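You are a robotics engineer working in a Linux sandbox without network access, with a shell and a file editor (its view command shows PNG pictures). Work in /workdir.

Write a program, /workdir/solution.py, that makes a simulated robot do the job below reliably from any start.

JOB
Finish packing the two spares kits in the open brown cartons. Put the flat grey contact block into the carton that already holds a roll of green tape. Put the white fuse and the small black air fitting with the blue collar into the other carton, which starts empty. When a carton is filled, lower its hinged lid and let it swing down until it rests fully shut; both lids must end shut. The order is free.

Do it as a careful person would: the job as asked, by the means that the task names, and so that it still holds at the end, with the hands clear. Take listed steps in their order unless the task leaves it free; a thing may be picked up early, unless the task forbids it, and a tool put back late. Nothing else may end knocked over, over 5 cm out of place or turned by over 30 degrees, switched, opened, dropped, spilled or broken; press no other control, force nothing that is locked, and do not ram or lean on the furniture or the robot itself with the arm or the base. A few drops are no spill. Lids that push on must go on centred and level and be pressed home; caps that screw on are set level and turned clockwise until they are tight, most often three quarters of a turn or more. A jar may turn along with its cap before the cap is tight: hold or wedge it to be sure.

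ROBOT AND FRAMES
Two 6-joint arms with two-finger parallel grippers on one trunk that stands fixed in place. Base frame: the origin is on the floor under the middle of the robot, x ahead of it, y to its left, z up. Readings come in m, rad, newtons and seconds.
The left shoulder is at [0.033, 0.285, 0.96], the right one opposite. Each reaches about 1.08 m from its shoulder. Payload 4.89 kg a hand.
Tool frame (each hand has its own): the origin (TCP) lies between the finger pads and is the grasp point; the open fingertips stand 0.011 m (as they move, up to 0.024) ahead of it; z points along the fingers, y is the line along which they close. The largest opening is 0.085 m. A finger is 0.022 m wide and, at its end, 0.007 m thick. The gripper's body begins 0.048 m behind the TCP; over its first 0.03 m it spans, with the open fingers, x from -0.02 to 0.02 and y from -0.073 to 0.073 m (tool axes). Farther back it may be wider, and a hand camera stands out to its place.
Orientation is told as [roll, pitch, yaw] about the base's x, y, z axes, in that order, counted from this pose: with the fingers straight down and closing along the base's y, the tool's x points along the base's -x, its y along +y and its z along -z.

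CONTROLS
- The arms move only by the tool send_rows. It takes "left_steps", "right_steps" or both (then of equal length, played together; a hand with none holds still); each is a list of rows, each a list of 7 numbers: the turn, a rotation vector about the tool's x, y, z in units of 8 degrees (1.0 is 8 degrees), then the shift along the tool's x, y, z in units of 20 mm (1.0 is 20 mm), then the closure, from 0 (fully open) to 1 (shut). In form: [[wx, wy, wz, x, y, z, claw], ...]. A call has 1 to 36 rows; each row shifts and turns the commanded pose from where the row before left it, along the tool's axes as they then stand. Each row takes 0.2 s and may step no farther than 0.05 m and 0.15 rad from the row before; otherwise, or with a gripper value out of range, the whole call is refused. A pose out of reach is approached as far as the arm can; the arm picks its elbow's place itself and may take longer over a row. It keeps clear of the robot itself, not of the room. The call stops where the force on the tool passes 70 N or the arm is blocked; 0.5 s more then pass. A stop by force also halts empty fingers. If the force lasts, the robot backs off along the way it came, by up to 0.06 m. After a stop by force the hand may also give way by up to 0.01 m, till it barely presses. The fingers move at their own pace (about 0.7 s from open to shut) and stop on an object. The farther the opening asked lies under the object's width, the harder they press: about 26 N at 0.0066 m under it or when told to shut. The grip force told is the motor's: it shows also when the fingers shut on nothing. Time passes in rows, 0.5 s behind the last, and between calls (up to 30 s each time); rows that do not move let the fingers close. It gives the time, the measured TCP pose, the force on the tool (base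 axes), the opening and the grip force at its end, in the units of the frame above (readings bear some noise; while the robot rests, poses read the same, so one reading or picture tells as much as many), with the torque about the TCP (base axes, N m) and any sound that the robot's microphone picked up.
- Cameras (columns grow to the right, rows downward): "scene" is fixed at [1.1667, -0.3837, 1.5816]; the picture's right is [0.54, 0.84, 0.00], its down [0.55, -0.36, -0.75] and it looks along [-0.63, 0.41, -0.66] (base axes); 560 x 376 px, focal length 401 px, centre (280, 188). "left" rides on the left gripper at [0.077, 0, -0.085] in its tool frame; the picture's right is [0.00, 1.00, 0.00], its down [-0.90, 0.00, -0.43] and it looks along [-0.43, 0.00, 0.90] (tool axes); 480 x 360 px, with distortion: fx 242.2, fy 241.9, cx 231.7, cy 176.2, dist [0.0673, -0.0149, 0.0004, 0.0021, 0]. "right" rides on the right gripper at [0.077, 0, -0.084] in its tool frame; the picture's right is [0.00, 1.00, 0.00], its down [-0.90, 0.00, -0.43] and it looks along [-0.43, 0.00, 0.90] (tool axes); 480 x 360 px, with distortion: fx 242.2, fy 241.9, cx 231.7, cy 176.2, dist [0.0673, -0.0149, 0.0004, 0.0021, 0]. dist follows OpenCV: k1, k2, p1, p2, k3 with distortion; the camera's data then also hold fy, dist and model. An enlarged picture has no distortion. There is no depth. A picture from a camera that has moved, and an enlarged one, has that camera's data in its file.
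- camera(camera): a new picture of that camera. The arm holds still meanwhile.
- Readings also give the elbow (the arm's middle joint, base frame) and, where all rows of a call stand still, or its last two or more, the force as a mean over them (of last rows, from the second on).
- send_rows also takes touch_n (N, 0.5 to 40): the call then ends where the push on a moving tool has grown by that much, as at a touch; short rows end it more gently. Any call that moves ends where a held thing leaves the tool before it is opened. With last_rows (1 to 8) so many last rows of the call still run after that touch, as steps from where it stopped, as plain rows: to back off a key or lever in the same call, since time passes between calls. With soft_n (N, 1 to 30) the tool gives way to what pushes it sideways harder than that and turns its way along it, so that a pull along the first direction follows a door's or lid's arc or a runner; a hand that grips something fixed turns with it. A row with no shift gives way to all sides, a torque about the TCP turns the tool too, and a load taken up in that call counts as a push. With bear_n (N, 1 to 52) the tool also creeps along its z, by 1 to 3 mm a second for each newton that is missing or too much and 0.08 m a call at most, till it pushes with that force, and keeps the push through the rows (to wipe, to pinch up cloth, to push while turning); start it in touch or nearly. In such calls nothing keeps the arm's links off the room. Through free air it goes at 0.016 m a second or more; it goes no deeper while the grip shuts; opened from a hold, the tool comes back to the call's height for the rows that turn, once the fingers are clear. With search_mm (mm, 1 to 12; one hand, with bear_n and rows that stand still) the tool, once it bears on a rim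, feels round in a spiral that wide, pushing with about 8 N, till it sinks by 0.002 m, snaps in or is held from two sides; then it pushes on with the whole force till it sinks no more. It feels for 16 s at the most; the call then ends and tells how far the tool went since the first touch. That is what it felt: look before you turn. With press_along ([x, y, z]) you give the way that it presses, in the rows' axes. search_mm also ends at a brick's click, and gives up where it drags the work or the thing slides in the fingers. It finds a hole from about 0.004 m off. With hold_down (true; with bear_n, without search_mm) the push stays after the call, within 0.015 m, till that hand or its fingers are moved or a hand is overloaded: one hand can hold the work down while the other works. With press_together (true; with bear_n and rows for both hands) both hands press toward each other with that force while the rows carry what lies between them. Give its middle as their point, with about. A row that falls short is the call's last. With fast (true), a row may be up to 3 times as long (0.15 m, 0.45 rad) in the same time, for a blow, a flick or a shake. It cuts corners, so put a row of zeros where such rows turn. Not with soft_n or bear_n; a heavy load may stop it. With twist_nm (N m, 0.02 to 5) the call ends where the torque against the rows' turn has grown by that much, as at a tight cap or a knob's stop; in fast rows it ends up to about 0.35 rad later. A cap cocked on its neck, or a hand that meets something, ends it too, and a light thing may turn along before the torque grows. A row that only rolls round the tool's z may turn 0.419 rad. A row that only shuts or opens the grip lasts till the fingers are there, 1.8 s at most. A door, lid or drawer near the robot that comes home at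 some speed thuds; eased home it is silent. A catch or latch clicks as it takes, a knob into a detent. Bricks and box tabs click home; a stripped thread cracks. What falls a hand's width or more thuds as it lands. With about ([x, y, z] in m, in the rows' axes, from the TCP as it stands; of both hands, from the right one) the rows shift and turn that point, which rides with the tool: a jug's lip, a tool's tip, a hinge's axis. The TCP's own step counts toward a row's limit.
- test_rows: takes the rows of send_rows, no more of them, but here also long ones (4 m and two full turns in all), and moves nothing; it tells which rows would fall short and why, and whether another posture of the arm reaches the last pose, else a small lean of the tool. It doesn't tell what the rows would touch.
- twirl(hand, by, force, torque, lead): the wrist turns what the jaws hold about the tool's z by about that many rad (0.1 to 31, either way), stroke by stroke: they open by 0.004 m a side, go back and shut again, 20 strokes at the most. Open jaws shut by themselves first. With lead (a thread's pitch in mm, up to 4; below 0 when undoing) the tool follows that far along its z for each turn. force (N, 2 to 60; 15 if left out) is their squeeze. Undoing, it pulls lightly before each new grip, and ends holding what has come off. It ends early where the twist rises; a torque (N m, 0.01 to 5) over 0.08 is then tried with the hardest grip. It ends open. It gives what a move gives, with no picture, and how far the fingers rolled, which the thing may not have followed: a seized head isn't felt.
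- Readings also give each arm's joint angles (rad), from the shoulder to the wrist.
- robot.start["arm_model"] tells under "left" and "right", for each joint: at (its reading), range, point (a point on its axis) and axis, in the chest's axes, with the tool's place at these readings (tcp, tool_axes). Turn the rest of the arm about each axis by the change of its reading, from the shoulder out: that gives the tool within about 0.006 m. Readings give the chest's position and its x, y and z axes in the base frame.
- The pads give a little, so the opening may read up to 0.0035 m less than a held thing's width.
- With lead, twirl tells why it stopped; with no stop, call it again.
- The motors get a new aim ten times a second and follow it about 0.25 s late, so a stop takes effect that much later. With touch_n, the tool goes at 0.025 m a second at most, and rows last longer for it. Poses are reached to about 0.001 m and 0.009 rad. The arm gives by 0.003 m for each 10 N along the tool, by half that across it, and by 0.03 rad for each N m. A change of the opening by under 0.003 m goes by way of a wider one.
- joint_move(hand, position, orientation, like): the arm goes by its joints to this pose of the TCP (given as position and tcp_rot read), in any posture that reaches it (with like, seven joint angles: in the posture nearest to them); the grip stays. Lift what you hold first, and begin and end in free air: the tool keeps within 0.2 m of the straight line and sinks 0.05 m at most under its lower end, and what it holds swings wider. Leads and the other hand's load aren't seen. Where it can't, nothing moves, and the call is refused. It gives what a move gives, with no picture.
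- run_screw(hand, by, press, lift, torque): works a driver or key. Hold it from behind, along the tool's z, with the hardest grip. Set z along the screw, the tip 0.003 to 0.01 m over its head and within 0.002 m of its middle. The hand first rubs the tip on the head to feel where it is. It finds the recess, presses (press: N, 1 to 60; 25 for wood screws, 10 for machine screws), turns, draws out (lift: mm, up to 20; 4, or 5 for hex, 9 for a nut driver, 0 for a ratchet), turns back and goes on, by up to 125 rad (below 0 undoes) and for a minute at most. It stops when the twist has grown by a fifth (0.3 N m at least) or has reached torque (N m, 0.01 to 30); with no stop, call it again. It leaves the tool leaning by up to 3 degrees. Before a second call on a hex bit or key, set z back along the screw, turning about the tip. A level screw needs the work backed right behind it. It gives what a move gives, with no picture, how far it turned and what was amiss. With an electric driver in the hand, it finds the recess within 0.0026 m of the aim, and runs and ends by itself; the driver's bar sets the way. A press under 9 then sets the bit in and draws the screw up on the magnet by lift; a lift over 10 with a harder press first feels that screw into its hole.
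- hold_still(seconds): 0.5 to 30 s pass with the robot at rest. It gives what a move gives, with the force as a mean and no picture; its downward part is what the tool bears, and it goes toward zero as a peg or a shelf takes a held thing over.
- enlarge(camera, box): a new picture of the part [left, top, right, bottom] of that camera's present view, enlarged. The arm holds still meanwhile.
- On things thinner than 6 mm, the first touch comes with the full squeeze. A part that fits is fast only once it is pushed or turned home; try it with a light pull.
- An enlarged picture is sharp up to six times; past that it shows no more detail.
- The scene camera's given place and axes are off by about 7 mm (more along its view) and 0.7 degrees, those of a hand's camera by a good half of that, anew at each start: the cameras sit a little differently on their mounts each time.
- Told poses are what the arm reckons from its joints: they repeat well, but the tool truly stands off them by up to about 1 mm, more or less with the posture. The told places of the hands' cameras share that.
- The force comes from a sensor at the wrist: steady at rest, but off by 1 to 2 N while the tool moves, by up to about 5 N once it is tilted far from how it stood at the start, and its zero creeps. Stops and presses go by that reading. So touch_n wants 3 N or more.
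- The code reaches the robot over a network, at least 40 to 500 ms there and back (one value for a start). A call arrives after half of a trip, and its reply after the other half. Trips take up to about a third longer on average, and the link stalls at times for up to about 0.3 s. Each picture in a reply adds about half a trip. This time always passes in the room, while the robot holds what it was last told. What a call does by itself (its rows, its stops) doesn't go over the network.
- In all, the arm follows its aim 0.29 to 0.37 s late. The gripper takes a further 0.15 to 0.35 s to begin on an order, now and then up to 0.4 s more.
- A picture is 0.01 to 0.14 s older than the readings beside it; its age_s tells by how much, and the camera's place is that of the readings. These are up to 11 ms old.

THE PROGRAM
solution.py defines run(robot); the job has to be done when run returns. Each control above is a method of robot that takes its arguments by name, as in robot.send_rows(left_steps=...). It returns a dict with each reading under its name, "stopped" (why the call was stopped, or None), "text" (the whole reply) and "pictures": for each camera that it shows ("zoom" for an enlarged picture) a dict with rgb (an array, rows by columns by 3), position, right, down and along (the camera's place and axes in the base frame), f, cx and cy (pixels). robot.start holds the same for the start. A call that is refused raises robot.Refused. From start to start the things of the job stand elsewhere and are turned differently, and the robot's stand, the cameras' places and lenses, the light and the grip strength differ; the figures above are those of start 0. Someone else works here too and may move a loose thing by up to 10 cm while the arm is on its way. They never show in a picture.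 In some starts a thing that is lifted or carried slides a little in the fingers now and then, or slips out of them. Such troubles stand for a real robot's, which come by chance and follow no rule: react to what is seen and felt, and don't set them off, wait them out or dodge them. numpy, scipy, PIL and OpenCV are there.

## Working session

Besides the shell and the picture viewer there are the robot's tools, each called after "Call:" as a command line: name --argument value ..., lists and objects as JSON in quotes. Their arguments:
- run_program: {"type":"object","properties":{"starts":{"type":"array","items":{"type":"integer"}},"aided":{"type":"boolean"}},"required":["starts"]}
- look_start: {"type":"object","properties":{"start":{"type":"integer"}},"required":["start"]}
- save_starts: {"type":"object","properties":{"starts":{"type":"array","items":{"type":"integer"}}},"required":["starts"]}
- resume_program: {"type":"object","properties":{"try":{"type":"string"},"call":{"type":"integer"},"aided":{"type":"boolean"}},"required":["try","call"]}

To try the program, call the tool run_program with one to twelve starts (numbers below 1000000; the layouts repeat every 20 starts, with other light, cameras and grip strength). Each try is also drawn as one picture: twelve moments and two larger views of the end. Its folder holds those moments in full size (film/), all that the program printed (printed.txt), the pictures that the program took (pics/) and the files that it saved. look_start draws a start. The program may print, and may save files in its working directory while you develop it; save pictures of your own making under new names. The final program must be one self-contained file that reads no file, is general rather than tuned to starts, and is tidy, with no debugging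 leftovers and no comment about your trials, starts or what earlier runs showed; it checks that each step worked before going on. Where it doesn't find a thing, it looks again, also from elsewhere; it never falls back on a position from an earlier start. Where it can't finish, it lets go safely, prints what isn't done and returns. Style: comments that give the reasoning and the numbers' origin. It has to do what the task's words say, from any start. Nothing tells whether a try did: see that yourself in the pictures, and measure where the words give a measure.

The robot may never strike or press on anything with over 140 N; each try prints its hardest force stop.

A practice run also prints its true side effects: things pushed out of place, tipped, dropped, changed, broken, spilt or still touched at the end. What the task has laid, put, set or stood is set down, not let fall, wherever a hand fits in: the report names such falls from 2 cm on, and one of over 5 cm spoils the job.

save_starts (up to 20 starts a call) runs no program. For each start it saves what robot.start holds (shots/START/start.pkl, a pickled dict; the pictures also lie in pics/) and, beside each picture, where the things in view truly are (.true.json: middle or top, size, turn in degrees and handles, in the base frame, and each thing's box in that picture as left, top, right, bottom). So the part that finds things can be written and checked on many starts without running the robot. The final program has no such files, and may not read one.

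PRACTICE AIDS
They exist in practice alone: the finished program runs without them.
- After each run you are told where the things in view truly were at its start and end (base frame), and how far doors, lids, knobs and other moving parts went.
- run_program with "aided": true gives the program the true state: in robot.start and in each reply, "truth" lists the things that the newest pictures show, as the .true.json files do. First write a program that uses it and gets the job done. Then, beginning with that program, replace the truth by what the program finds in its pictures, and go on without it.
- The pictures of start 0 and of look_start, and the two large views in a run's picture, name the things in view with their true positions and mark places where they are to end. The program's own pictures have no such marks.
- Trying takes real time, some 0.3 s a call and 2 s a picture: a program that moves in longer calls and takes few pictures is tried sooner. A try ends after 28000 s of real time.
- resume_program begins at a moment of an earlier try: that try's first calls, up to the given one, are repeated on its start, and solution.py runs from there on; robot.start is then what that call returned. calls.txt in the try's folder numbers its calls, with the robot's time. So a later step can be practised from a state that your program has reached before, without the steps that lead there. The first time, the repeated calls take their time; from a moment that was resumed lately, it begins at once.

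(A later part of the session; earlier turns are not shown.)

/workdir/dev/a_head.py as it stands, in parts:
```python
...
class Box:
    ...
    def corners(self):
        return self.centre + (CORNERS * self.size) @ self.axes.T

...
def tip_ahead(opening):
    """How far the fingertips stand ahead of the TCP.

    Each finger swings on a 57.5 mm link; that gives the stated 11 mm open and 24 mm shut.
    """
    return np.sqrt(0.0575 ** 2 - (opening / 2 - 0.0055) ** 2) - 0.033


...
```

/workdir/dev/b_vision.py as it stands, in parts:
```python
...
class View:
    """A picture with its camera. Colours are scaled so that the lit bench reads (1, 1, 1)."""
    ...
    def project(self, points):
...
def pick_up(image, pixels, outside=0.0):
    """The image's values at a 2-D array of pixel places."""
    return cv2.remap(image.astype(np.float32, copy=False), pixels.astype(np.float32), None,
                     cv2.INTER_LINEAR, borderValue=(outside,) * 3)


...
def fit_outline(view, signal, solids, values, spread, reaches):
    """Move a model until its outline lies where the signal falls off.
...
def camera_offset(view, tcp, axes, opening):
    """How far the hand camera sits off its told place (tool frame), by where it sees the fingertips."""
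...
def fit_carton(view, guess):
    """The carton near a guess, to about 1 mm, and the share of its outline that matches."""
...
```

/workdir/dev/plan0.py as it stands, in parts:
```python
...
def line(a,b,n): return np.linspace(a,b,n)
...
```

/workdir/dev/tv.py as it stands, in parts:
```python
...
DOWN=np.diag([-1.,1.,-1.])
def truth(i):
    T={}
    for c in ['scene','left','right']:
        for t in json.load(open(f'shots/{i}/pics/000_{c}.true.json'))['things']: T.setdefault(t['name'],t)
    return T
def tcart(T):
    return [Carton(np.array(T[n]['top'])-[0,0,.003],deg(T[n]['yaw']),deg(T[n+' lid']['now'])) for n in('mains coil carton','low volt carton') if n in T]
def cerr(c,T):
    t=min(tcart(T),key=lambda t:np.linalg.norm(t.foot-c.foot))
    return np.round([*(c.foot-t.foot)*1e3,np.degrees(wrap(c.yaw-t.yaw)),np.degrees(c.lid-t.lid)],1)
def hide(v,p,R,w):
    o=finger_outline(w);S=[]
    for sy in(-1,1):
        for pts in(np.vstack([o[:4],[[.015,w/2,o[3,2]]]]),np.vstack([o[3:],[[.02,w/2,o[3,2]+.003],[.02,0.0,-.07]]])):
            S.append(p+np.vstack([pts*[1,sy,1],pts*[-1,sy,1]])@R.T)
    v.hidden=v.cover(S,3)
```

```bash
cd /workdir && cat dev/tv.py dev/t1.py dev/t2.py dev/plan0.py dev/lib0.py dev/lib1.py
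```

```text
import pickle,json,time,sys
exec(open('dev/a_head.py').read()+open('dev/b_vision.py').read())
DOWN=np.diag([-1.,1.,-1.])
def truth(i):
    T={}
    for c in ['scene','left','right']:
        for t in json.load(open(f'shots/{i}/pics/000_{c}.true.json'))['things']: T.setdefault(t['name'],t)
    return T
def tcart(T):
    return [Carton(np.array(T[n]['top'])-[0,0,.003],deg(T[n]['yaw']),deg(T[n+' lid']['now'])) for n in('mains coil carton','low volt carton') if n in T]
def cerr(c,T):
    t=min(tcart(T),key=lambda t:np.linalg.norm(t.foot-c.foot))
    return np.round([*(c.foot-t.foot)*1e3,np.degrees(wrap(c.yaw-t.yaw)),np.degrees(c.lid-t.lid)],1)
def hide(v,p,R,w):
    o=finger_outline(w);S=[]
    for sy in(-1,1):
        for pts in(np.vstack([o[:4],[[.015,w/2,o[3,2]]]]),np.vstack([o[3:],[[.02,w/2,o[3,2]+.003],[.02,0.0,-.07]]])):
            S.append(p+np.vstack([pts*[1,sy,1],pts*[-1,sy,1]])@R.T)
    v.hidden=v.cover(S,3)
exec(open('dev/tv.py').read())
np.set_printoptions(suppress=True,linewidth=200)
offs=[]
for i in range(20):
    s=pickle.load(open(f'shots/{i}/start.pkl','rb'));T=truth(i)
    t0=time.time();cs=rough_cartons(View(s['pictures']['scene']),0.8);t1=time.time()-t0
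    out=[str(i),'%.1fs'%t1]+[str(cerr(c,T).round().astype(int)) for c in cs]
    for a in('left','right'):
        v=View(s['pictures'][a]);p=np.array(s[a+'_position']);R=Rotation.from_euler('xyz',s[a+'_tcp_rot']).as_matrix()@DOWN
        o,sh=camera_offset(v,p,R,s[a+'_gripper_width']);offs.append(o)
        v.origin=v.origin+R@o;hide(v,p,R,.085)
        g=min(cs,key=lambda c:abs(c.foot[1]-p[1]));c,s2=fit_carton(v,g)
        out+=['|',str((o*1e3).round(1)),'%.2f'%sh,str(cerr(c,T)),'%.2f'%s2]
    print(' '.join(out))
print(np.mean(offs,0)*1e3,np.std(offs,0)*1e3)
exec(open('dev/tv.py').read())
np.set_printoptions(suppress=True,linewidth=200)
ims=[]
for r in ['005_start2','006_start7','006_start4']:
    L=pickle.load(open(f'runs/{r}/log.pkl','rb'))
    for l in L:
        if l['tag'] in('fingers','over','carton','topfull fuse','topfull contact block'):
            v=View(l['pic']);o,sh=camera_offset(v,l['p'],l['R'],l['w']);print(r,l['arm'],l['tag'],(o*1e3).round(1),round(sh,2))
            if l['tag']=='fingers' and l['arm']=='left':
                im=cv2.resize((255*(l['pic']['rgb']/255)**.6).astype('u1'),None,fx=4,fy=4,interpolation=cv2.INTER_CUBIC)
                for side in(-1,1):
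                    c=Box(l['p']+l['R']@([0,side*(l['w']/2+.0035),tip_ahead(l['w'])-.011]-o),l['R'],np.array([.022,.007,.022])).corners()
                    px=((v.project(c)+.5)*4).astype(np.int32)
                    cv2.polylines(im,[cv2.convexHull(px)],True,(255,0,0),1)
                ims.append(np.hstack([im[480:1000,0:400],im[480:1000,1420:1820]]))
cv2.imwrite('dev/v.png',np.hstack(ims[:2])[...,::-1])
import numpy as np
from scipy.spatial.transform import Rotation as Rot
DOWN=np.diag([-1.,1.,-1.])
def att(yaw,lean,tilt=0): return Rot.from_euler('yxz',[-lean,tilt,yaw]).as_matrix()@DOWN
def ahead(w): return -0.033+np.sqrt(0.0575**2-(w/2-0.0055)**2)
def line(a,b,n): return np.linspace(a,b,n)
def hand(w):
    t=ahead(w);P=[]
    for sy in(-1,1):
        for sx in(-1,1):
            k=np.array([[.011,w/2,t],[.011,w/2+.007,t],[.011,w/2+.014,t-.01],[.015,w/2+.015,t-.04],[.012,w/2+.034,t-.048],[.02,.065+w*.09,t-.092],[.02,.06,t-.10],[.028,.028,-.105]])*[sx,sy,1]
            for a,b in zip(k,k[1:]): P.append(line(a,b,int(np.linalg.norm(b-a)/.006)+2)[:-1])
        P.append(line([-.056,sy*.018,-.086],[-.056,sy*.018,-.124],4))
        P.append(np.array([[.04,sy*.005,-.115],[.055,sy*.005,-.11],[.07,sy*.014,-.097],[.08,sy*.014,-.09],[.09,sy*.014,-.083],[.102,sy*.014,-.107]]))
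    return np.vstack(P)
def wrist(p,R,s):
    b=np.array([.06,s*.42,.96]);z=R[:,2];W=p-.242*z;d=W-b
    psi=np.arctan2(d[1],d[0])+s*np.arcsin(.134/np.hypot(*d[:2]))
    e=np.array([np.cos(psi),np.sin(psi),0]);n=np.array([-e[1],e[0],0])
    a=np.cross(z,n);a/=np.linalg.norm(a);W2=W-.1*a;W1=W2+s*.127*n
    D=np.hypot((W2-b)@e,(W2-b)[2])
    return W,W2,W1,D
def sd(P,c,R,h):
    q=np.abs((P-c)@R)-h
    return np.linalg.norm(np.maximum(q,0),axis=-1)+np.minimum(q.max(-1),0)
def boxes(c,s):
    I=np.eye(3);c=np.array([*c,.838]);B=[]
    for k in(-1,1):
        B+=[(c+[k*.06,0,0],I,np.array([.002,.08,.038])),(c+[0,k*.078,0],I,np.array([.062,.002,.038]))]
    th=np.radians(110);u=np.array([0,-s*np.cos(th),np.sin(th)])
    B.append((c+[0,s*.08,.039]+u*.082,np.column_stack([[1,0,0],u,np.cross([1,0,0],u)]),np.array([.062,.082,.002])))
    return B
if __name__=='__main__':
  for c in [(0.57,0.15),(0.77,0.1),(0.62,0.3),(0.55,0.2),(0.75,.35)]:
    B=boxes(c,1)
    for name,w,zs,spots in [('block',.062,.822,[(0,0)]),('small',.026,.803,[(-.015,-.0),(-.005,-.01),(.02,0),(.03,-.0),(.03,-.01)])]:
        H=hand(w)
        for sp in spots:
            res=[]
            for lean in range(0,36,5):
                best=(-1,)
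                for yaw in range(-40,41,10):
                    l=np.radians(lean);R=att(np.radians(yaw),l)
                    tip=np.array([c[0]+sp[0],c[1]+sp[1],zs+.002+.011*np.sin(l)]);p=tip-R[:,2]*ahead(w)
                    P=p+H@R.T;ch=min(sd(P,*b).min() for b in B)
                    W,W2,W1,D=wrist(p,R,1)
                    ca=min(sd(W1,*B[4])-.065,sd(line(W2,W1,5),*B[4]).min()-.05)
                    best=max(best,(min(ch,ca),ch,ca,yaw))
                res.append('%d:%d/%d@%d'%(lean,best[1]*1e3,best[2]*1e3,best[3]))
            print(c,name,sp,' '.join(res))
import numpy as np, pickle, time
from scipy.spatial.transform import Rotation as Rot
DOWN=np.diag([-1.,1.,-1.])
def ori(roll=0,pitch=0,yaw=0): return Rot.from_euler('xyz',[roll,pitch,yaw]).as_matrix()@DOWN
class Arm:
    def __init__(s,robot,name):
        s.r=robot;s.n=name;s.claw=0.;s.take(robot.start)
    def take(s,rep):
        s.last=rep;s.p=np.array(rep[s.n+'_position']);s.R=ori(*rep[s.n+'_tcp_rot'])
    def rows(s,way,step=0.04,turn=0.13):
        p,R=s.p,s.R;out=[]
        for q,Q in way:
            q=np.array(q,float)
            rv=Rot.from_matrix(R.T@Q).as_rotvec()
            n=max(1,int(np.ceil(max(np.linalg.norm(q-p)/step,np.linalg.norm(rv)/turn))))
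            d=(q-p)/n
            for i in range(n):
                out.append([*(rv/n/np.radians(8)),*(R.T@d/0.02),s.claw])
                R=R@Rot.from_rotvec(rv/n).as_matrix()
            p=q
        return [[float(v) for v in r] for r in out]
    def go(s,way,step=0.04,turn=0.13,**kw):
        rows=s.rows(way,step,turn)
        for i in range(0,len(rows),36):
            rep=s.r.send_rows(**{s.n+'_steps':rows[i:i+36]},**kw);s.take(rep)
            if rep['stopped']:break
        q,Q=way[-1]
        print(s.n,'t',rep['time'],'err',np.round((s.p-q)*1000,1),np.round(Rot.from_matrix(s.R@Q.T).as_rotvec(),3),'F',rep[s.n+'_force'],'w',rep[s.n+'_gripper_width'],rep[s.n+'_gripper_force'],(rep['stopped'] or '')[:70])
        return rep
    def grip(s,c):
        s.claw=c
        rep=s.r.send_rows(**{s.n+'_steps':[[0,0,0,0,0,0,c]]});s.take(rep)
        print(s.n,'grip',c,rep['time'],rep[s.n+'_gripper_width'],rep[s.n+'_gripper_force'],rep[s.n+'_force'],rep['stopped'])
        return rep
def tr(rep,name):
    t=rep['truth']
    if isinstance(t,dict): t=t.get('things',t)
    for x in t:
        if x['name']==name: return x
def att(yaw,lean,tilt=0): return Rot.from_euler('yxz',[-lean,tilt,yaw]).as_matrix()@DOWN
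def ahead(w): return -0.033+np.sqrt(0.0575**2-(w/2-0.0055)**2)
def claw(w): return float(np.clip(1-w/0.085,0,1))
LOG=[]
TR={}
def snap(robot,A,tag,box=None):
    r=robot.enlarge(camera=A.n,box=box) if box else robot.camera(camera=A.n)
    pic=r['pictures']['zoom' if box else A.n]
    for t in r['truth']: TR[t['name']]=t
    LOG.append(dict(tag=tag,pic=pic,truth=dict(TR),p=A.p,R=A.R,arm=A.n,w=A.last[A.n+'_gripper_width']))
    return r
def note(rep): print('   ',[l for l in rep['text'].split('\n') if not l.startswith(('left_','right_','chest','time','left joints','right joints','hardest','stops so'))])
def short(n):
    t=TR.get(n,{});return n,t.get('centre'),t.get('yaw'),t.get('tilt'),t.get('now')
def pp(robot,A,name,yaw,lean,wopen,wthing,dest,zdest):
    lean=np.radians(lean)
    for k in range(3):
        t=np.array(TR[name]['centre']);y=yaw+(np.radians(TR[name]['yaw']+90) if name!='air fitting' else 0)
        Q=att(y,lean)
        tip=np.array([t[0],t[1],0.801+0.011*np.sin(lean)]);g=tip-Q[:,2]*ahead(wthing)
        A.claw=0
        A.go([([*A.p[:2],max(A.p[2],0.96)],A.R),([t[0],t[1],0.96],ori())]);snap(robot,A,'top '+name,[120,60,360,240]);snap(robot,A,'topfull '+name)
        A.claw=claw(wopen)
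        A.go([(g+[0,0,0.1],Q),(g+[0,0,0.03],Q)]);snap(robot,A,'pre '+name)
        if np.linalg.norm(np.array(TR[name]['centre'])-t)>0.003: print('MOVED',t,short(name));continue
        A.go([(g,Q)],step=0.004,touch_n=4);snap(robot,A,'at '+name)
        if np.linalg.norm(np.array(TR[name]['centre'])-t)>0.003: print('MOVED late',t,short(name));continue
        break
    A.grip(1.0)
    rep=A.go([(g+[0,0,0.095],Q)],step=0.02);note(rep)
    Q=att(0,lean);d=np.array([dest[0],dest[1],tip[2]+zdest-0.8])-Q[:,2]*ahead(wthing)
    rep=A.go([([d[0],d[1],A.p[2]],Q)],step=0.025);note(rep)
    snap(robot,A,'held '+name);print(short(name))
    note(A.go([(d+[0,0,0.008],Q)],step=0.015))
    note(A.go([(d-[0,0,0.006],Q)],step=0.002,touch_n=3))
    A.grip(claw(wthing+0.010))
    A.go([([d[0],d[1],0.93],Q)],step=0.02)
    A.claw=0
    A.go([([dest[0],dest[1],1.0],ori())])
    snap(robot,A,'in '+name);print(short(name),short('carton'),short('insulating tape'))
def lid(robot,A,name,s,lean=0,w=0.06):
    piv=np.array(TR[name]['pivot'])
    def pose(th,r,off=0.002):
        tilt=np.radians(min(0,90-th));th=np.radians(th)
        R=att(0,np.radians(lean),s*tilt)
        ref=piv+r*np.array([0,-s*np.cos(th),np.sin(th)])+off*np.array([0,s*np.sin(th),np.cos(th)])
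        return ref-R[:,2]*ahead(w)-s*R[:,1]*w/2,R
    A.claw=claw(w)
    p,R=pose(110,0.145,0.025);p0,_=pose(110,0.21,0.025)
    A.go([([*A.p[:2],1.10],A.R),([p0[0],p0[1],1.10],R),(p0,R)])
    snap(robot,A,'lidpre '+name);print(short(name))
    A.go([(p,R),pose(110,0.145)],step=0.01)
    cur=110
    for th in [60,20,12,8,5,3,2]:
        A.go([pose(a,0.145) for a in np.linspace(cur,th,int((cur-th)/5)+2)[1:]]);cur=th
        robot.hold_still(seconds=1)
        snap(robot,A,'lid%d '%th+name);print(th,TR[name]['now'],TR[name]['pivot'])
    note(A.go([(A.p-[0,0,0.012],A.R)],step=0.002,touch_n=3));print('tip z',A.p[2]-ahead(w))
    snap(robot,A,'lid0 '+name);print(short(name))
    A.claw=0
    A.go([(A.p+[0,0,0.1],A.R),([piv[0]-0.02,piv[1]-s*0.08,1.05],ori())])
    robot.hold_still(seconds=10)
    snap(robot,A,'shut '+name);print(short(name),short('carton'))
def run(robot):
    for t in robot.start['truth']: TR[t['name']]=t
    L=Arm(robot,'left');R=Arm(robot,'right')
    c=np.array(TR['mains coil carton']['top']);e=np.array(TR['low volt carton']['top'])
    try:
        R.go([(e+[0,0,0.3],ori())]);snap(robot,R,'carton');snap(robot,R,'cartonzoom',[60,0,420,270])
        R.go([([0.4,-0.45,1.2],ori())])
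        L.go([(c+[0,0,0.3],ori())]);snap(robot,L,'carton');snap(robot,L,'cartonzoom',[60,0,420,270])
        L.go([((c+e)/2+[0.02,0,0.28],ori())]);snap(robot,L,'over');snap(robot,L,'overzoom',[100,20,380,230]);snap(robot,L,'fingers',[90,180,380,330])
        pp(robot,L,'contact block',0,25,0.075,0.052,c+[0.003,0,0],0.822)
        lid(robot,L,'mains coil carton lid',1)
        L.go([([0.4,0.45,1.2],ori())])
        R.go([((c+e)/2+[0.02,0,0.28],ori())]);snap(robot,R,'over');snap(robot,R,'overzoom',[100,20,380,230]);snap(robot,R,'fingers',[90,180,380,330])
        pp(robot,R,'air fitting',0,28,0.045,0.014,e+[0.033,0,0],0.803)
        pp(robot,R,'fuse',-np.pi/2,17,0.045,0.014,e+[-0.012,0,0],0.803)
        lid(robot,R,'low volt carton lid',-1,20)
    finally:
        pickle.dump(LOG,open('log.pkl','wb'))
```

View /workdir/start0/pics/000_scene.png

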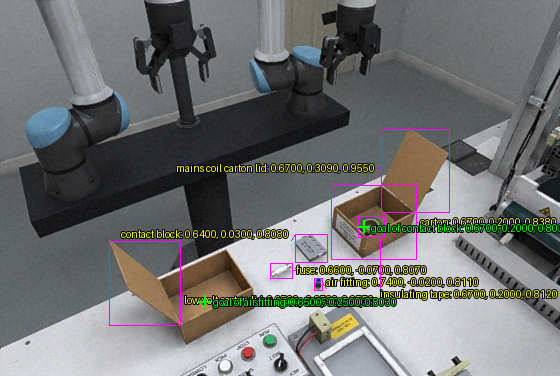

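View /workdir/dev/v.png

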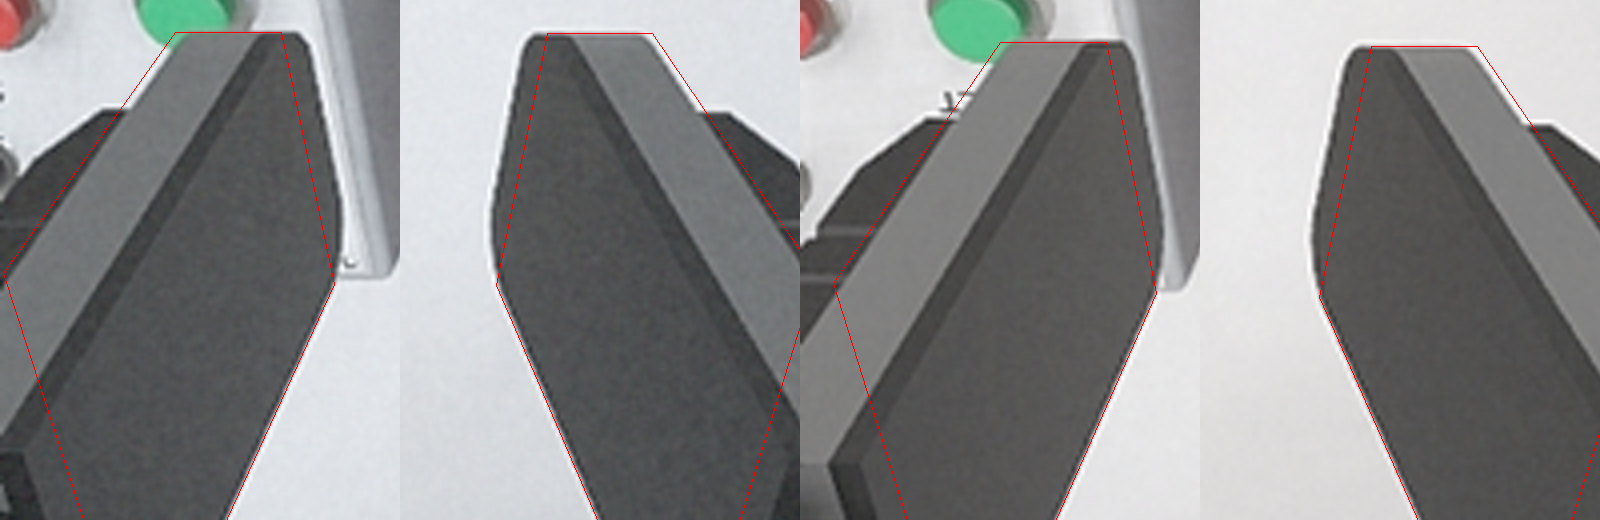

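```bash
cd /workdir && cat > dev/t3.py <<'EOF'
exec(open('dev/tv.py').read())
np.set_printoptions(suppress=True,linewidth=200,precision=2)
D=[]
for i in range(20):
    s=pickle.load(open(f'shots/{i}/start.pkl','rb'));T=truth(i)
    for a in('left','right'):
        v=View(s['pictures'][a]);p=np.array(s[a+'_position']);R=Rotation.from_euler('xyz',s[a+'_tcp_rot']).as_matrix()@DOWN
        D.append((v,v.origin.copy(),p,R,s[a+'_gripper_width'],T))
def test(di,do,wx,dz,ln=0.022):
    offs=[];sh=[];E=[]
    for v,o0,tcp,axes,opening,T in D:
        v.origin=o0.copy();v.hidden[:]=False
        def tips(offset):
            return [Box(tcp + axes @ ([0, side * (opening / 2 + (di+do)/2), tip_ahead(opening)+dz - ln/2] - offset),
                        axes, np.array([wx, do-di, ln])).corners() for side in (-1, 1)]
        dark = -np.clip(v.rgb.mean(axis=2), 0.3, 1.0)
        o,s=fit_outline(v, dark, tips, [0, 0, 0], [0.003] * 3, (14, 10, 6, 3, 3))
        if wx==0:o=np.zeros(3)
        offs.append(o);sh.append(s)
        v.origin=o0+axes@o;hide(v,tcp,axes,.085)
        g=min(tcart(T),key=lambda c:abs(c.foot[1]-tcp[1]));c,s2=fit_carton(v,g)
        if s2>.9:E.append(cerr(c,T))
    print(di,do,wx,dz,'off',np.mean(offs,0)*1e3,np.std(offs,0)*1e3,'share %.2f %.2f'%(np.mean(sh),np.min(sh)),'carton',np.mean(E,0),np.std(E,0),len(E))
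test(0,.007,0,0)
for a in [(0,.007,.022,0),(-.001,.006,.022,0),(-.001,.0065,.022,0),(-.0015,.006,.022,0),(-.001,.006,.022,-.001),(-.001,.006,.022,.001),(-.002,.005,.022,0),(-.0015,.0055,.022,0)]: test(*a)
EOF
python3 dev/t3.py
```

```text
0 0.007 0 0 off [0. 0. 0.] [0. 0. 0.] share 0.19 0.00 carton [ 2.09  0.4  -0.44  0.09 -0.26] [4.42 2.93 4.74 0.36 0.7 ] 40
0 0.007 0.022 0 off [ 0.53 -0.31  3.39] [3.08 2.49 4.32] share 0.40 0.29 carton [ 1.52  0.09 -3.78  0.09 -0.32] [2.69 2.16 2.25 0.36 0.74] 40
-0.001 0.006 0.022 0 off [-0.84 -0.37  5.15] [3.05 2.41 4.11] share 0.37 0.25 carton [ 2.9   0.03 -5.57  0.08 -0.29] [3.03 2.18 2.44 0.35 0.67] 40
-0.001 0.0065 0.022 0 off [-0.27 -0.47  4.29] [2.99 2.41 4.04] share 0.38 0.28 carton [ 2.32 -0.07 -4.7   0.09 -0.29] [3.01 2.09 2.28 0.35 0.73] 40
-0.0015 0.006 0.022 0 off [-1.17 -0.47  5.51] [3.02 2.34 3.84] share 0.37 0.28 carton [ 3.25 -0.07 -5.94  0.09 -0.27] [2.98 2.18 2.57 0.34 0.68] 40
-0.001 0.006 0.022 -0.001 off [-0.85 -0.37  4.19] [3.06 2.42 4.13] share 0.37 0.26 carton [ 2.91  0.03 -4.59  0.09 -0.3 ] [3.01 2.18 2.42 0.34 0.7 ] 40
-0.001 0.006 0.022 0.001 off [-0.78 -0.34  6.09] [2.98 2.37 4.02] share 0.37 0.27 carton [ 2.83  0.06 -6.49  0.08 -0.3 ] [2.94 2.21 2.43 0.34 0.7 ] 40
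-0.002 0.005 0.022 0 off [-2.32 -0.35  6.95] [2.91 2.31 3.77] share 0.36 0.29 carton [ 4.36  0.05 -7.35  0.07 -0.24] [2.92 2.36 2.67 0.34 0.61] 40
-0.0015 0.0055 0.022 0 off [-1.54 -0.41  6.1 ] [3.04 2.39 3.92] share 0.36 0.24 carton [ 3.61 -0.01 -6.51  0.09 -0.25] [2.93 2.19 2.44 0.35 0.64] 40
```

```bash
cd /workdir && cat > dev/t2.py <<'EOF'
exec(open('dev/tv.py').read())
np.set_printoptions(suppress=True,linewidth=200)
ims=[]
for r in ['005_start2','006_start7']:
    L=pickle.load(open(f'runs/{r}/log.pkl','rb'))
    for l in L:
        if l['tag']=='fingers' and l['arm']=='left':
                v=View(l['pic']);o,sh=camera_offset(v,l['p'],l['R'],l['w']);print(r,l['arm'],l['tag'],(o*1e3).round(1),round(sh,2),l['w'])
                o=o-[.0015,0,.0036]
                im=cv2.resize((255*(l['pic']['rgb']/255)**.6).astype('u1'),None,fx=4,fy=4,interpolation=cv2.INTER_CUBIC)
                for side in(-1,1):
                    c=Box(l['p']+l['R']@([0,side*(l['w']/2+.0035),tip_ahead(l['w'])-.01875]-o),l['R'],np.array([.022,.007,.0375])).corners()
                    px=((v.project(c)+.5)*4).astype(np.int32)
                    for i in range(8):
                        for k in(1,2,4):
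                            if not i&k: cv2.line(im,tuple(px[i]),tuple(px[i|k]),(255,0,0),1)
                ims.append(np.hstack([im[400:1400,0:450],im[400:1400,1400:1850]]))
cv2.imwrite('dev/v.png',np.hstack(ims[:2])[...,::-1])
EOF
python3 dev/t2.py
```

```text
005_start2 left fingers [-1.5  1.9  6.4] 0.33 0.0851
006_start7 left fingers [ 0.7 -1.4  6.5] 0.32 0.0853
```

View /workdir/dev/v.png

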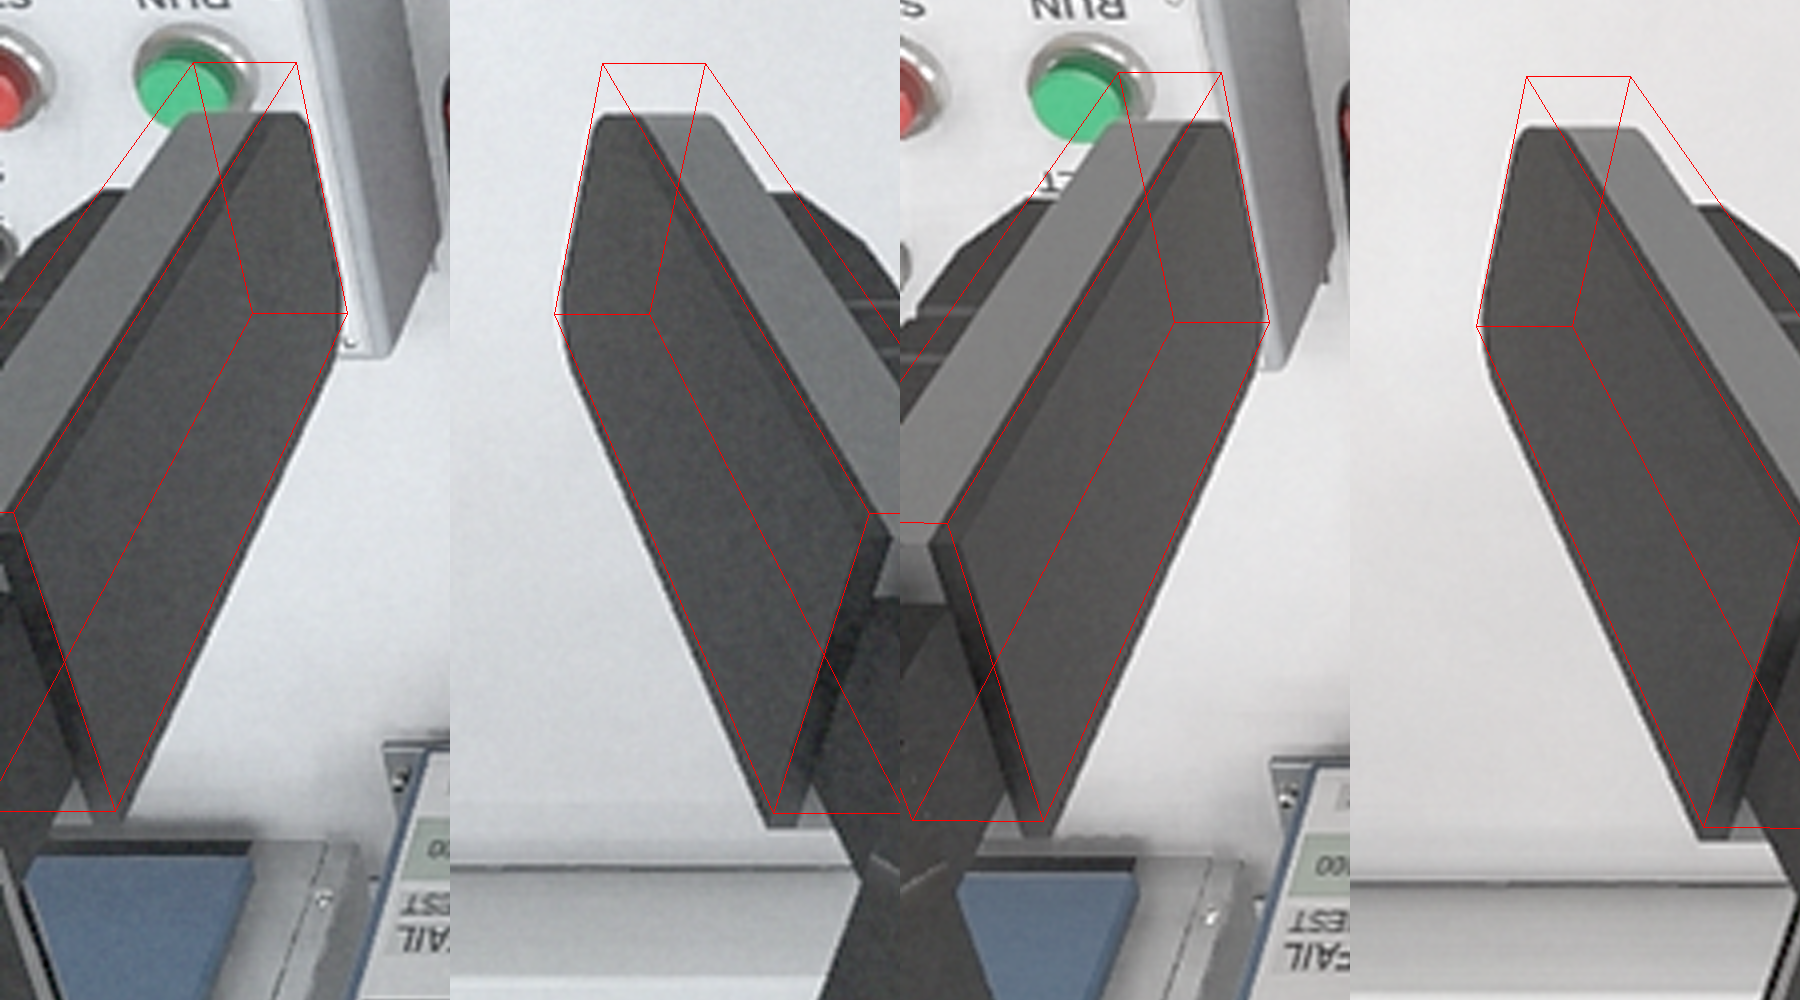

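```bash
cd /workdir && python3 - <<'EOF'
s=open('dev/t3.py').read()
s=s.replace("def test(di,do,wx,dz,ln=0.022):","def test(di,do,wx,dz,ln=0.03):")
s=s.replace("""            return [Box(tcp + axes @ ([0, side * (opening / 2 + (di+do)/2), tip_ahead(opening)+dz - ln/2] - offset),
                        axes, np.array([wx, do-di, ln])).corners() for side in (-1, 1)]""",
"""            return [tcp+(np.array([[sx*x,side*(opening/2+y),tip_ahead(opening)-z] for sx in(-1,1) for y in(di,do) for x,z in((.011,ln),(.011,wx),(.011-wx,0))])-offset)@axes.T for side in(-1,1)]""")
s=s[:s.index("test(0,.007,0,0)")]+"for a in [(0,.0065,.002,0),(0,.0065,.003,0),(0,.0065,.004,0),(0,.007,.003,0),(0,.006,.003,0),(-.0003,.0062,.003,0),(0,.0065,.003,0,.02)]: test(*a)"
open('dev/t3.py','w').write(s)
EOF
python3 dev/t3.py
```

```text
0 0.0065 0.002 0 off [ 0.1  -0.3   2.07] [2.86 2.43 4.  ] share 0.51 0.26 carton [ 1.96  0.1  -2.47  0.1  -0.3 ] [2.81 2.23 2.35 0.35 0.75] 40
0 0.0065 0.003 0 off [ 0.18 -0.45  1.15] [3.05 2.41 3.85] share 0.56 0.36 carton [ 1.89 -0.04 -1.57  0.11 -0.33] [3.   2.12 2.28 0.34 0.74] 40
0 0.0065 0.004 0 off [-0.13 -0.37  0.87] [3.   2.45 3.97] share 0.56 0.41 carton [ 2.2   0.04 -1.29  0.12 -0.32] [2.56 2.09 2.18 0.36 0.73] 40
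0 0.007 0.003 0 off [ 0.23 -0.45  1.11] [3.03 2.41 3.87] share 0.56 0.39 carton [ 1.84 -0.04 -1.53  0.11 -0.33] [3.02 2.11 2.29 0.34 0.74] 40
0 0.006 0.003 0 off [ 0.13 -0.45  1.15] [3.03 2.41 3.87] share 0.56 0.36 carton [ 1.94 -0.03 -1.57  0.11 -0.33] [3.04 2.11 2.29 0.34 0.74] 40
-0.0003 0.0062 0.003 0 off [-0.33 -0.45  1.85] [3.04 2.39 3.83] share 0.56 0.37 carton [ 2.38 -0.04 -2.24  0.1  -0.31] [3.02 2.12 2.22 0.35 0.76] 40
0 0.0065 0.003 0 off [ 0.01 -0.36  1.36] [3.   2.44 3.99] share 0.60 0.43 carton [ 2.06  0.05 -1.79  0.11 -0.34] [2.56 2.08 2.15 0.34 0.75] 40
```

```bash
cd /workdir && python3 - <<'EOF'
s=open('dev/b_vision.py').read()
a=s.index("    def tips(offset):");b=s.index("    dark = -np.clip")
s=s[:a]+'''    # The last 20 mm of a pad: 22 mm wide, 6.5 mm thick, with 4 mm off the tip's two corners.
    pad = np.array([[side * x, opening / 2 + y, tip_ahead(opening) - z] for side in (-1, 1)
                    for y in (0, 0.0065) for x, z in ((0.011, 0.020), (0.011, 0.004), (0.007, 0))])

    def tips(offset):
        return [tcp + (pad * [1, side, 1] - offset) @ axes.T for side in (-1, 1)]
'''+s[b:]
open('dev/b_vision.py','w').write(s)
import pickle,cv2,numpy as np
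L=pickle.load(open('runs/006_start7/log.pkl','rb'))
print([l['tag'] for l in L])
sel=[l for l in L if l['tag'].split()[0] in('over','overzoom','top','pre','at','held','in')]
ims=[]
for l in sel[:20]:
    im=cv2.resize(l['pic']['rgb'],(400,300),interpolation=cv2.INTER_AREA).copy();cv2.putText(im,l['tag'],(5,15),0,.5,(255,0,0),1);ims.append(im)
while len(ims)%4: ims.append(ims[0]*0)
cv2.imwrite('dev/v.png',np.vstack([np.hstack(ims[i:i+4]) for i in range(0,len(ims),4)])[...,::-1])
EOF
```

```text
['carton', 'cartonzoom', 'carton', 'cartonzoom', 'over', 'overzoom', 'fingers', 'top contact block', 'topfull contact block', 'pre contact block', 'at contact block', 'held contact block', 'in contact block', 'lidpre mains coil carton lid', 'lid60 mains coil carton lid', 'lid20 mains coil carton lid', 'lid12 mains coil carton lid', 'lid8 mains coil carton lid', 'lid5 mains coil carton lid', 'lid3 mains coil carton lid', 'lid2 mains coil carton lid', 'lid0 mains coil carton lid', 'shut mains coil carton lid', 'over', 'overzoom', 'fingers', 'top air fitting', 'topfull air fitting', 'pre air fitting', 'at air fitting', 'held air fitting', 'in air fitting', 'top fuse', 'topfull fuse', 'pre fuse', 'at fuse', 'held fuse', 'in fuse', 'lidpre low volt carton lid', 'lid60 low volt carton lid', 'lid20 low volt carton lid', 'lid12 low volt carton lid', 'lid8 low volt carton lid', 'lid5 low volt carton lid', 'lid3 low volt carton lid', 'lid2 low volt carton lid', 'lid0 low volt carton lid', 'shut low volt carton lid']
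```

View /workdir/dev/v.png

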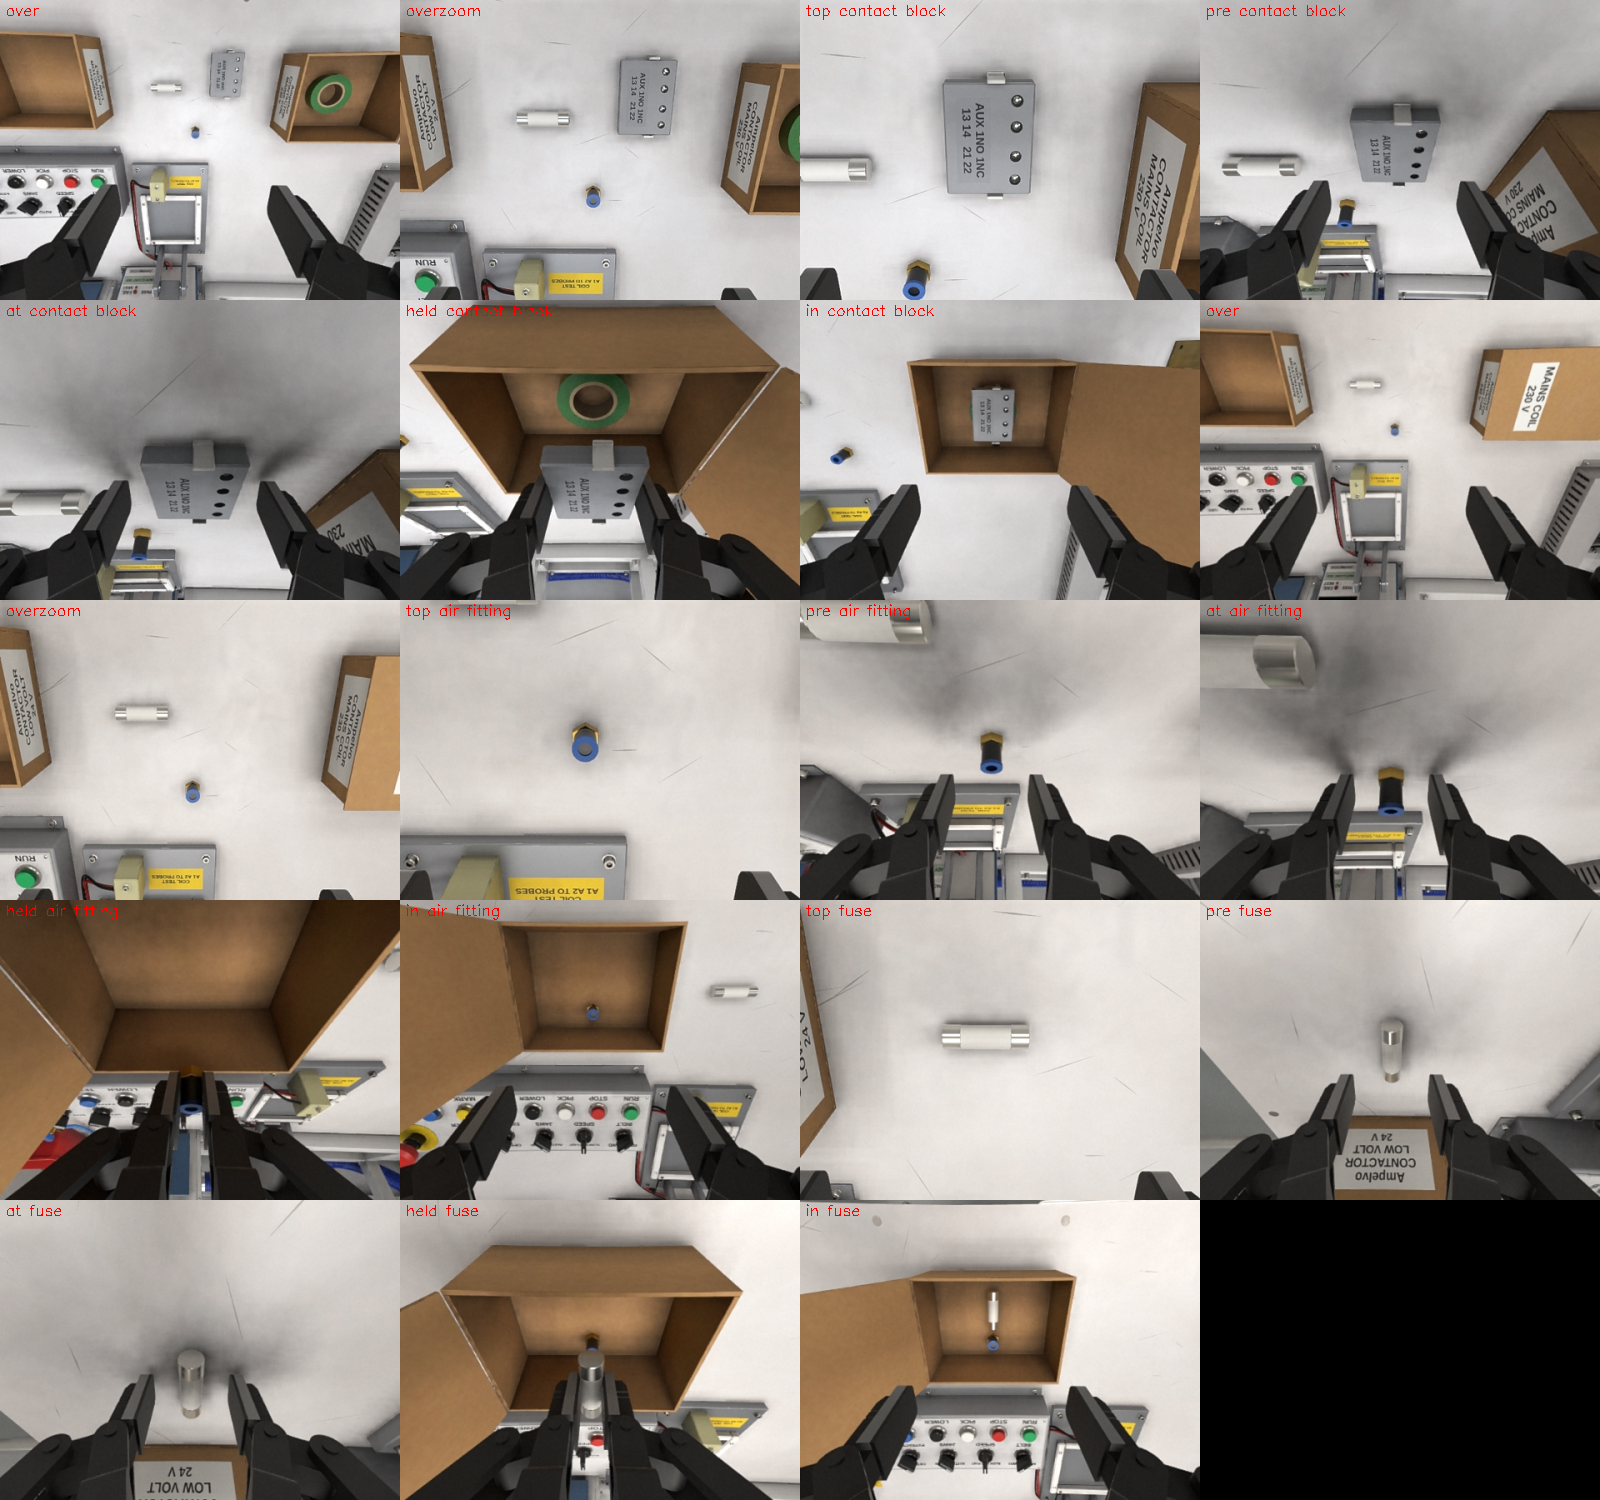

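```bash
cd /workdir && cat > dev/t4.py <<'EOF'
exec(open('dev/tv.py').read())
rows=[]
for r in ['005_start2','006_start7','006_start4']:
    L=pickle.load(open(f'runs/{r}/log.pkl','rb'));row=[]
    for tag in('over','overzoom','top fuse','topfull fuse','pre fuse','at fuse','held fuse','in fuse'):
        ls=[l for l in L if l['tag']==tag]
        if not ls: row.append(np.zeros((200,200,3),'u1'));continue
        l=ls[-1];v=View(l['pic']);t=l['truth']['fuse'];c=np.array(t['centre'])
        g=np.stack(np.meshgrid(np.linspace(-.05,.05,200),np.linspace(-.05,.05,200),[0],indexing='ij'),-1)[:,:,0]+c
        row.append(np.clip(pick_up(v.rgb,v.project(g))*220,0,255).astype('u1'))
    rows.append(np.hstack(row))
print(t)
for n in('contact block','air fitting','insulating tape'):print(l['truth'][n])
cv2.imwrite('dev/v.png',np.vstack(rows)[...,::-1])
EOF
python3 dev/t4.py
```

```text
{'name': 'fuse', 'centre': [0.688, -0.3, 0.81], 'size': [0.051, 0.014, 0.014], 'yaw': 0.0, 'tilt': 0, 'foot_top_z': [0.803, 0.817]}
{'name': 'contact block', 'centre': [0.722, 0.151, 0.83], 'size': [0.052, 0.076, 0.016], 'yaw': -90.0, 'tilt': 0, 'foot_top_z': [0.822, 0.838]}
{'name': 'air fitting', 'centre': [0.734, -0.3, 0.814], 'size': [0.018, 0.018, 0.022], 'yaw': -90.0, 'tilt': 0, 'foot_top_z': [0.803, 0.825]}
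{'name': 'insulating tape', 'centre': [0.72, 0.15, 0.812], 'size': [0.062, 0.062, 0.019], 'yaw': -90.0, 'tilt': 0, 'foot_top_z': [0.803, 0.822]}
```

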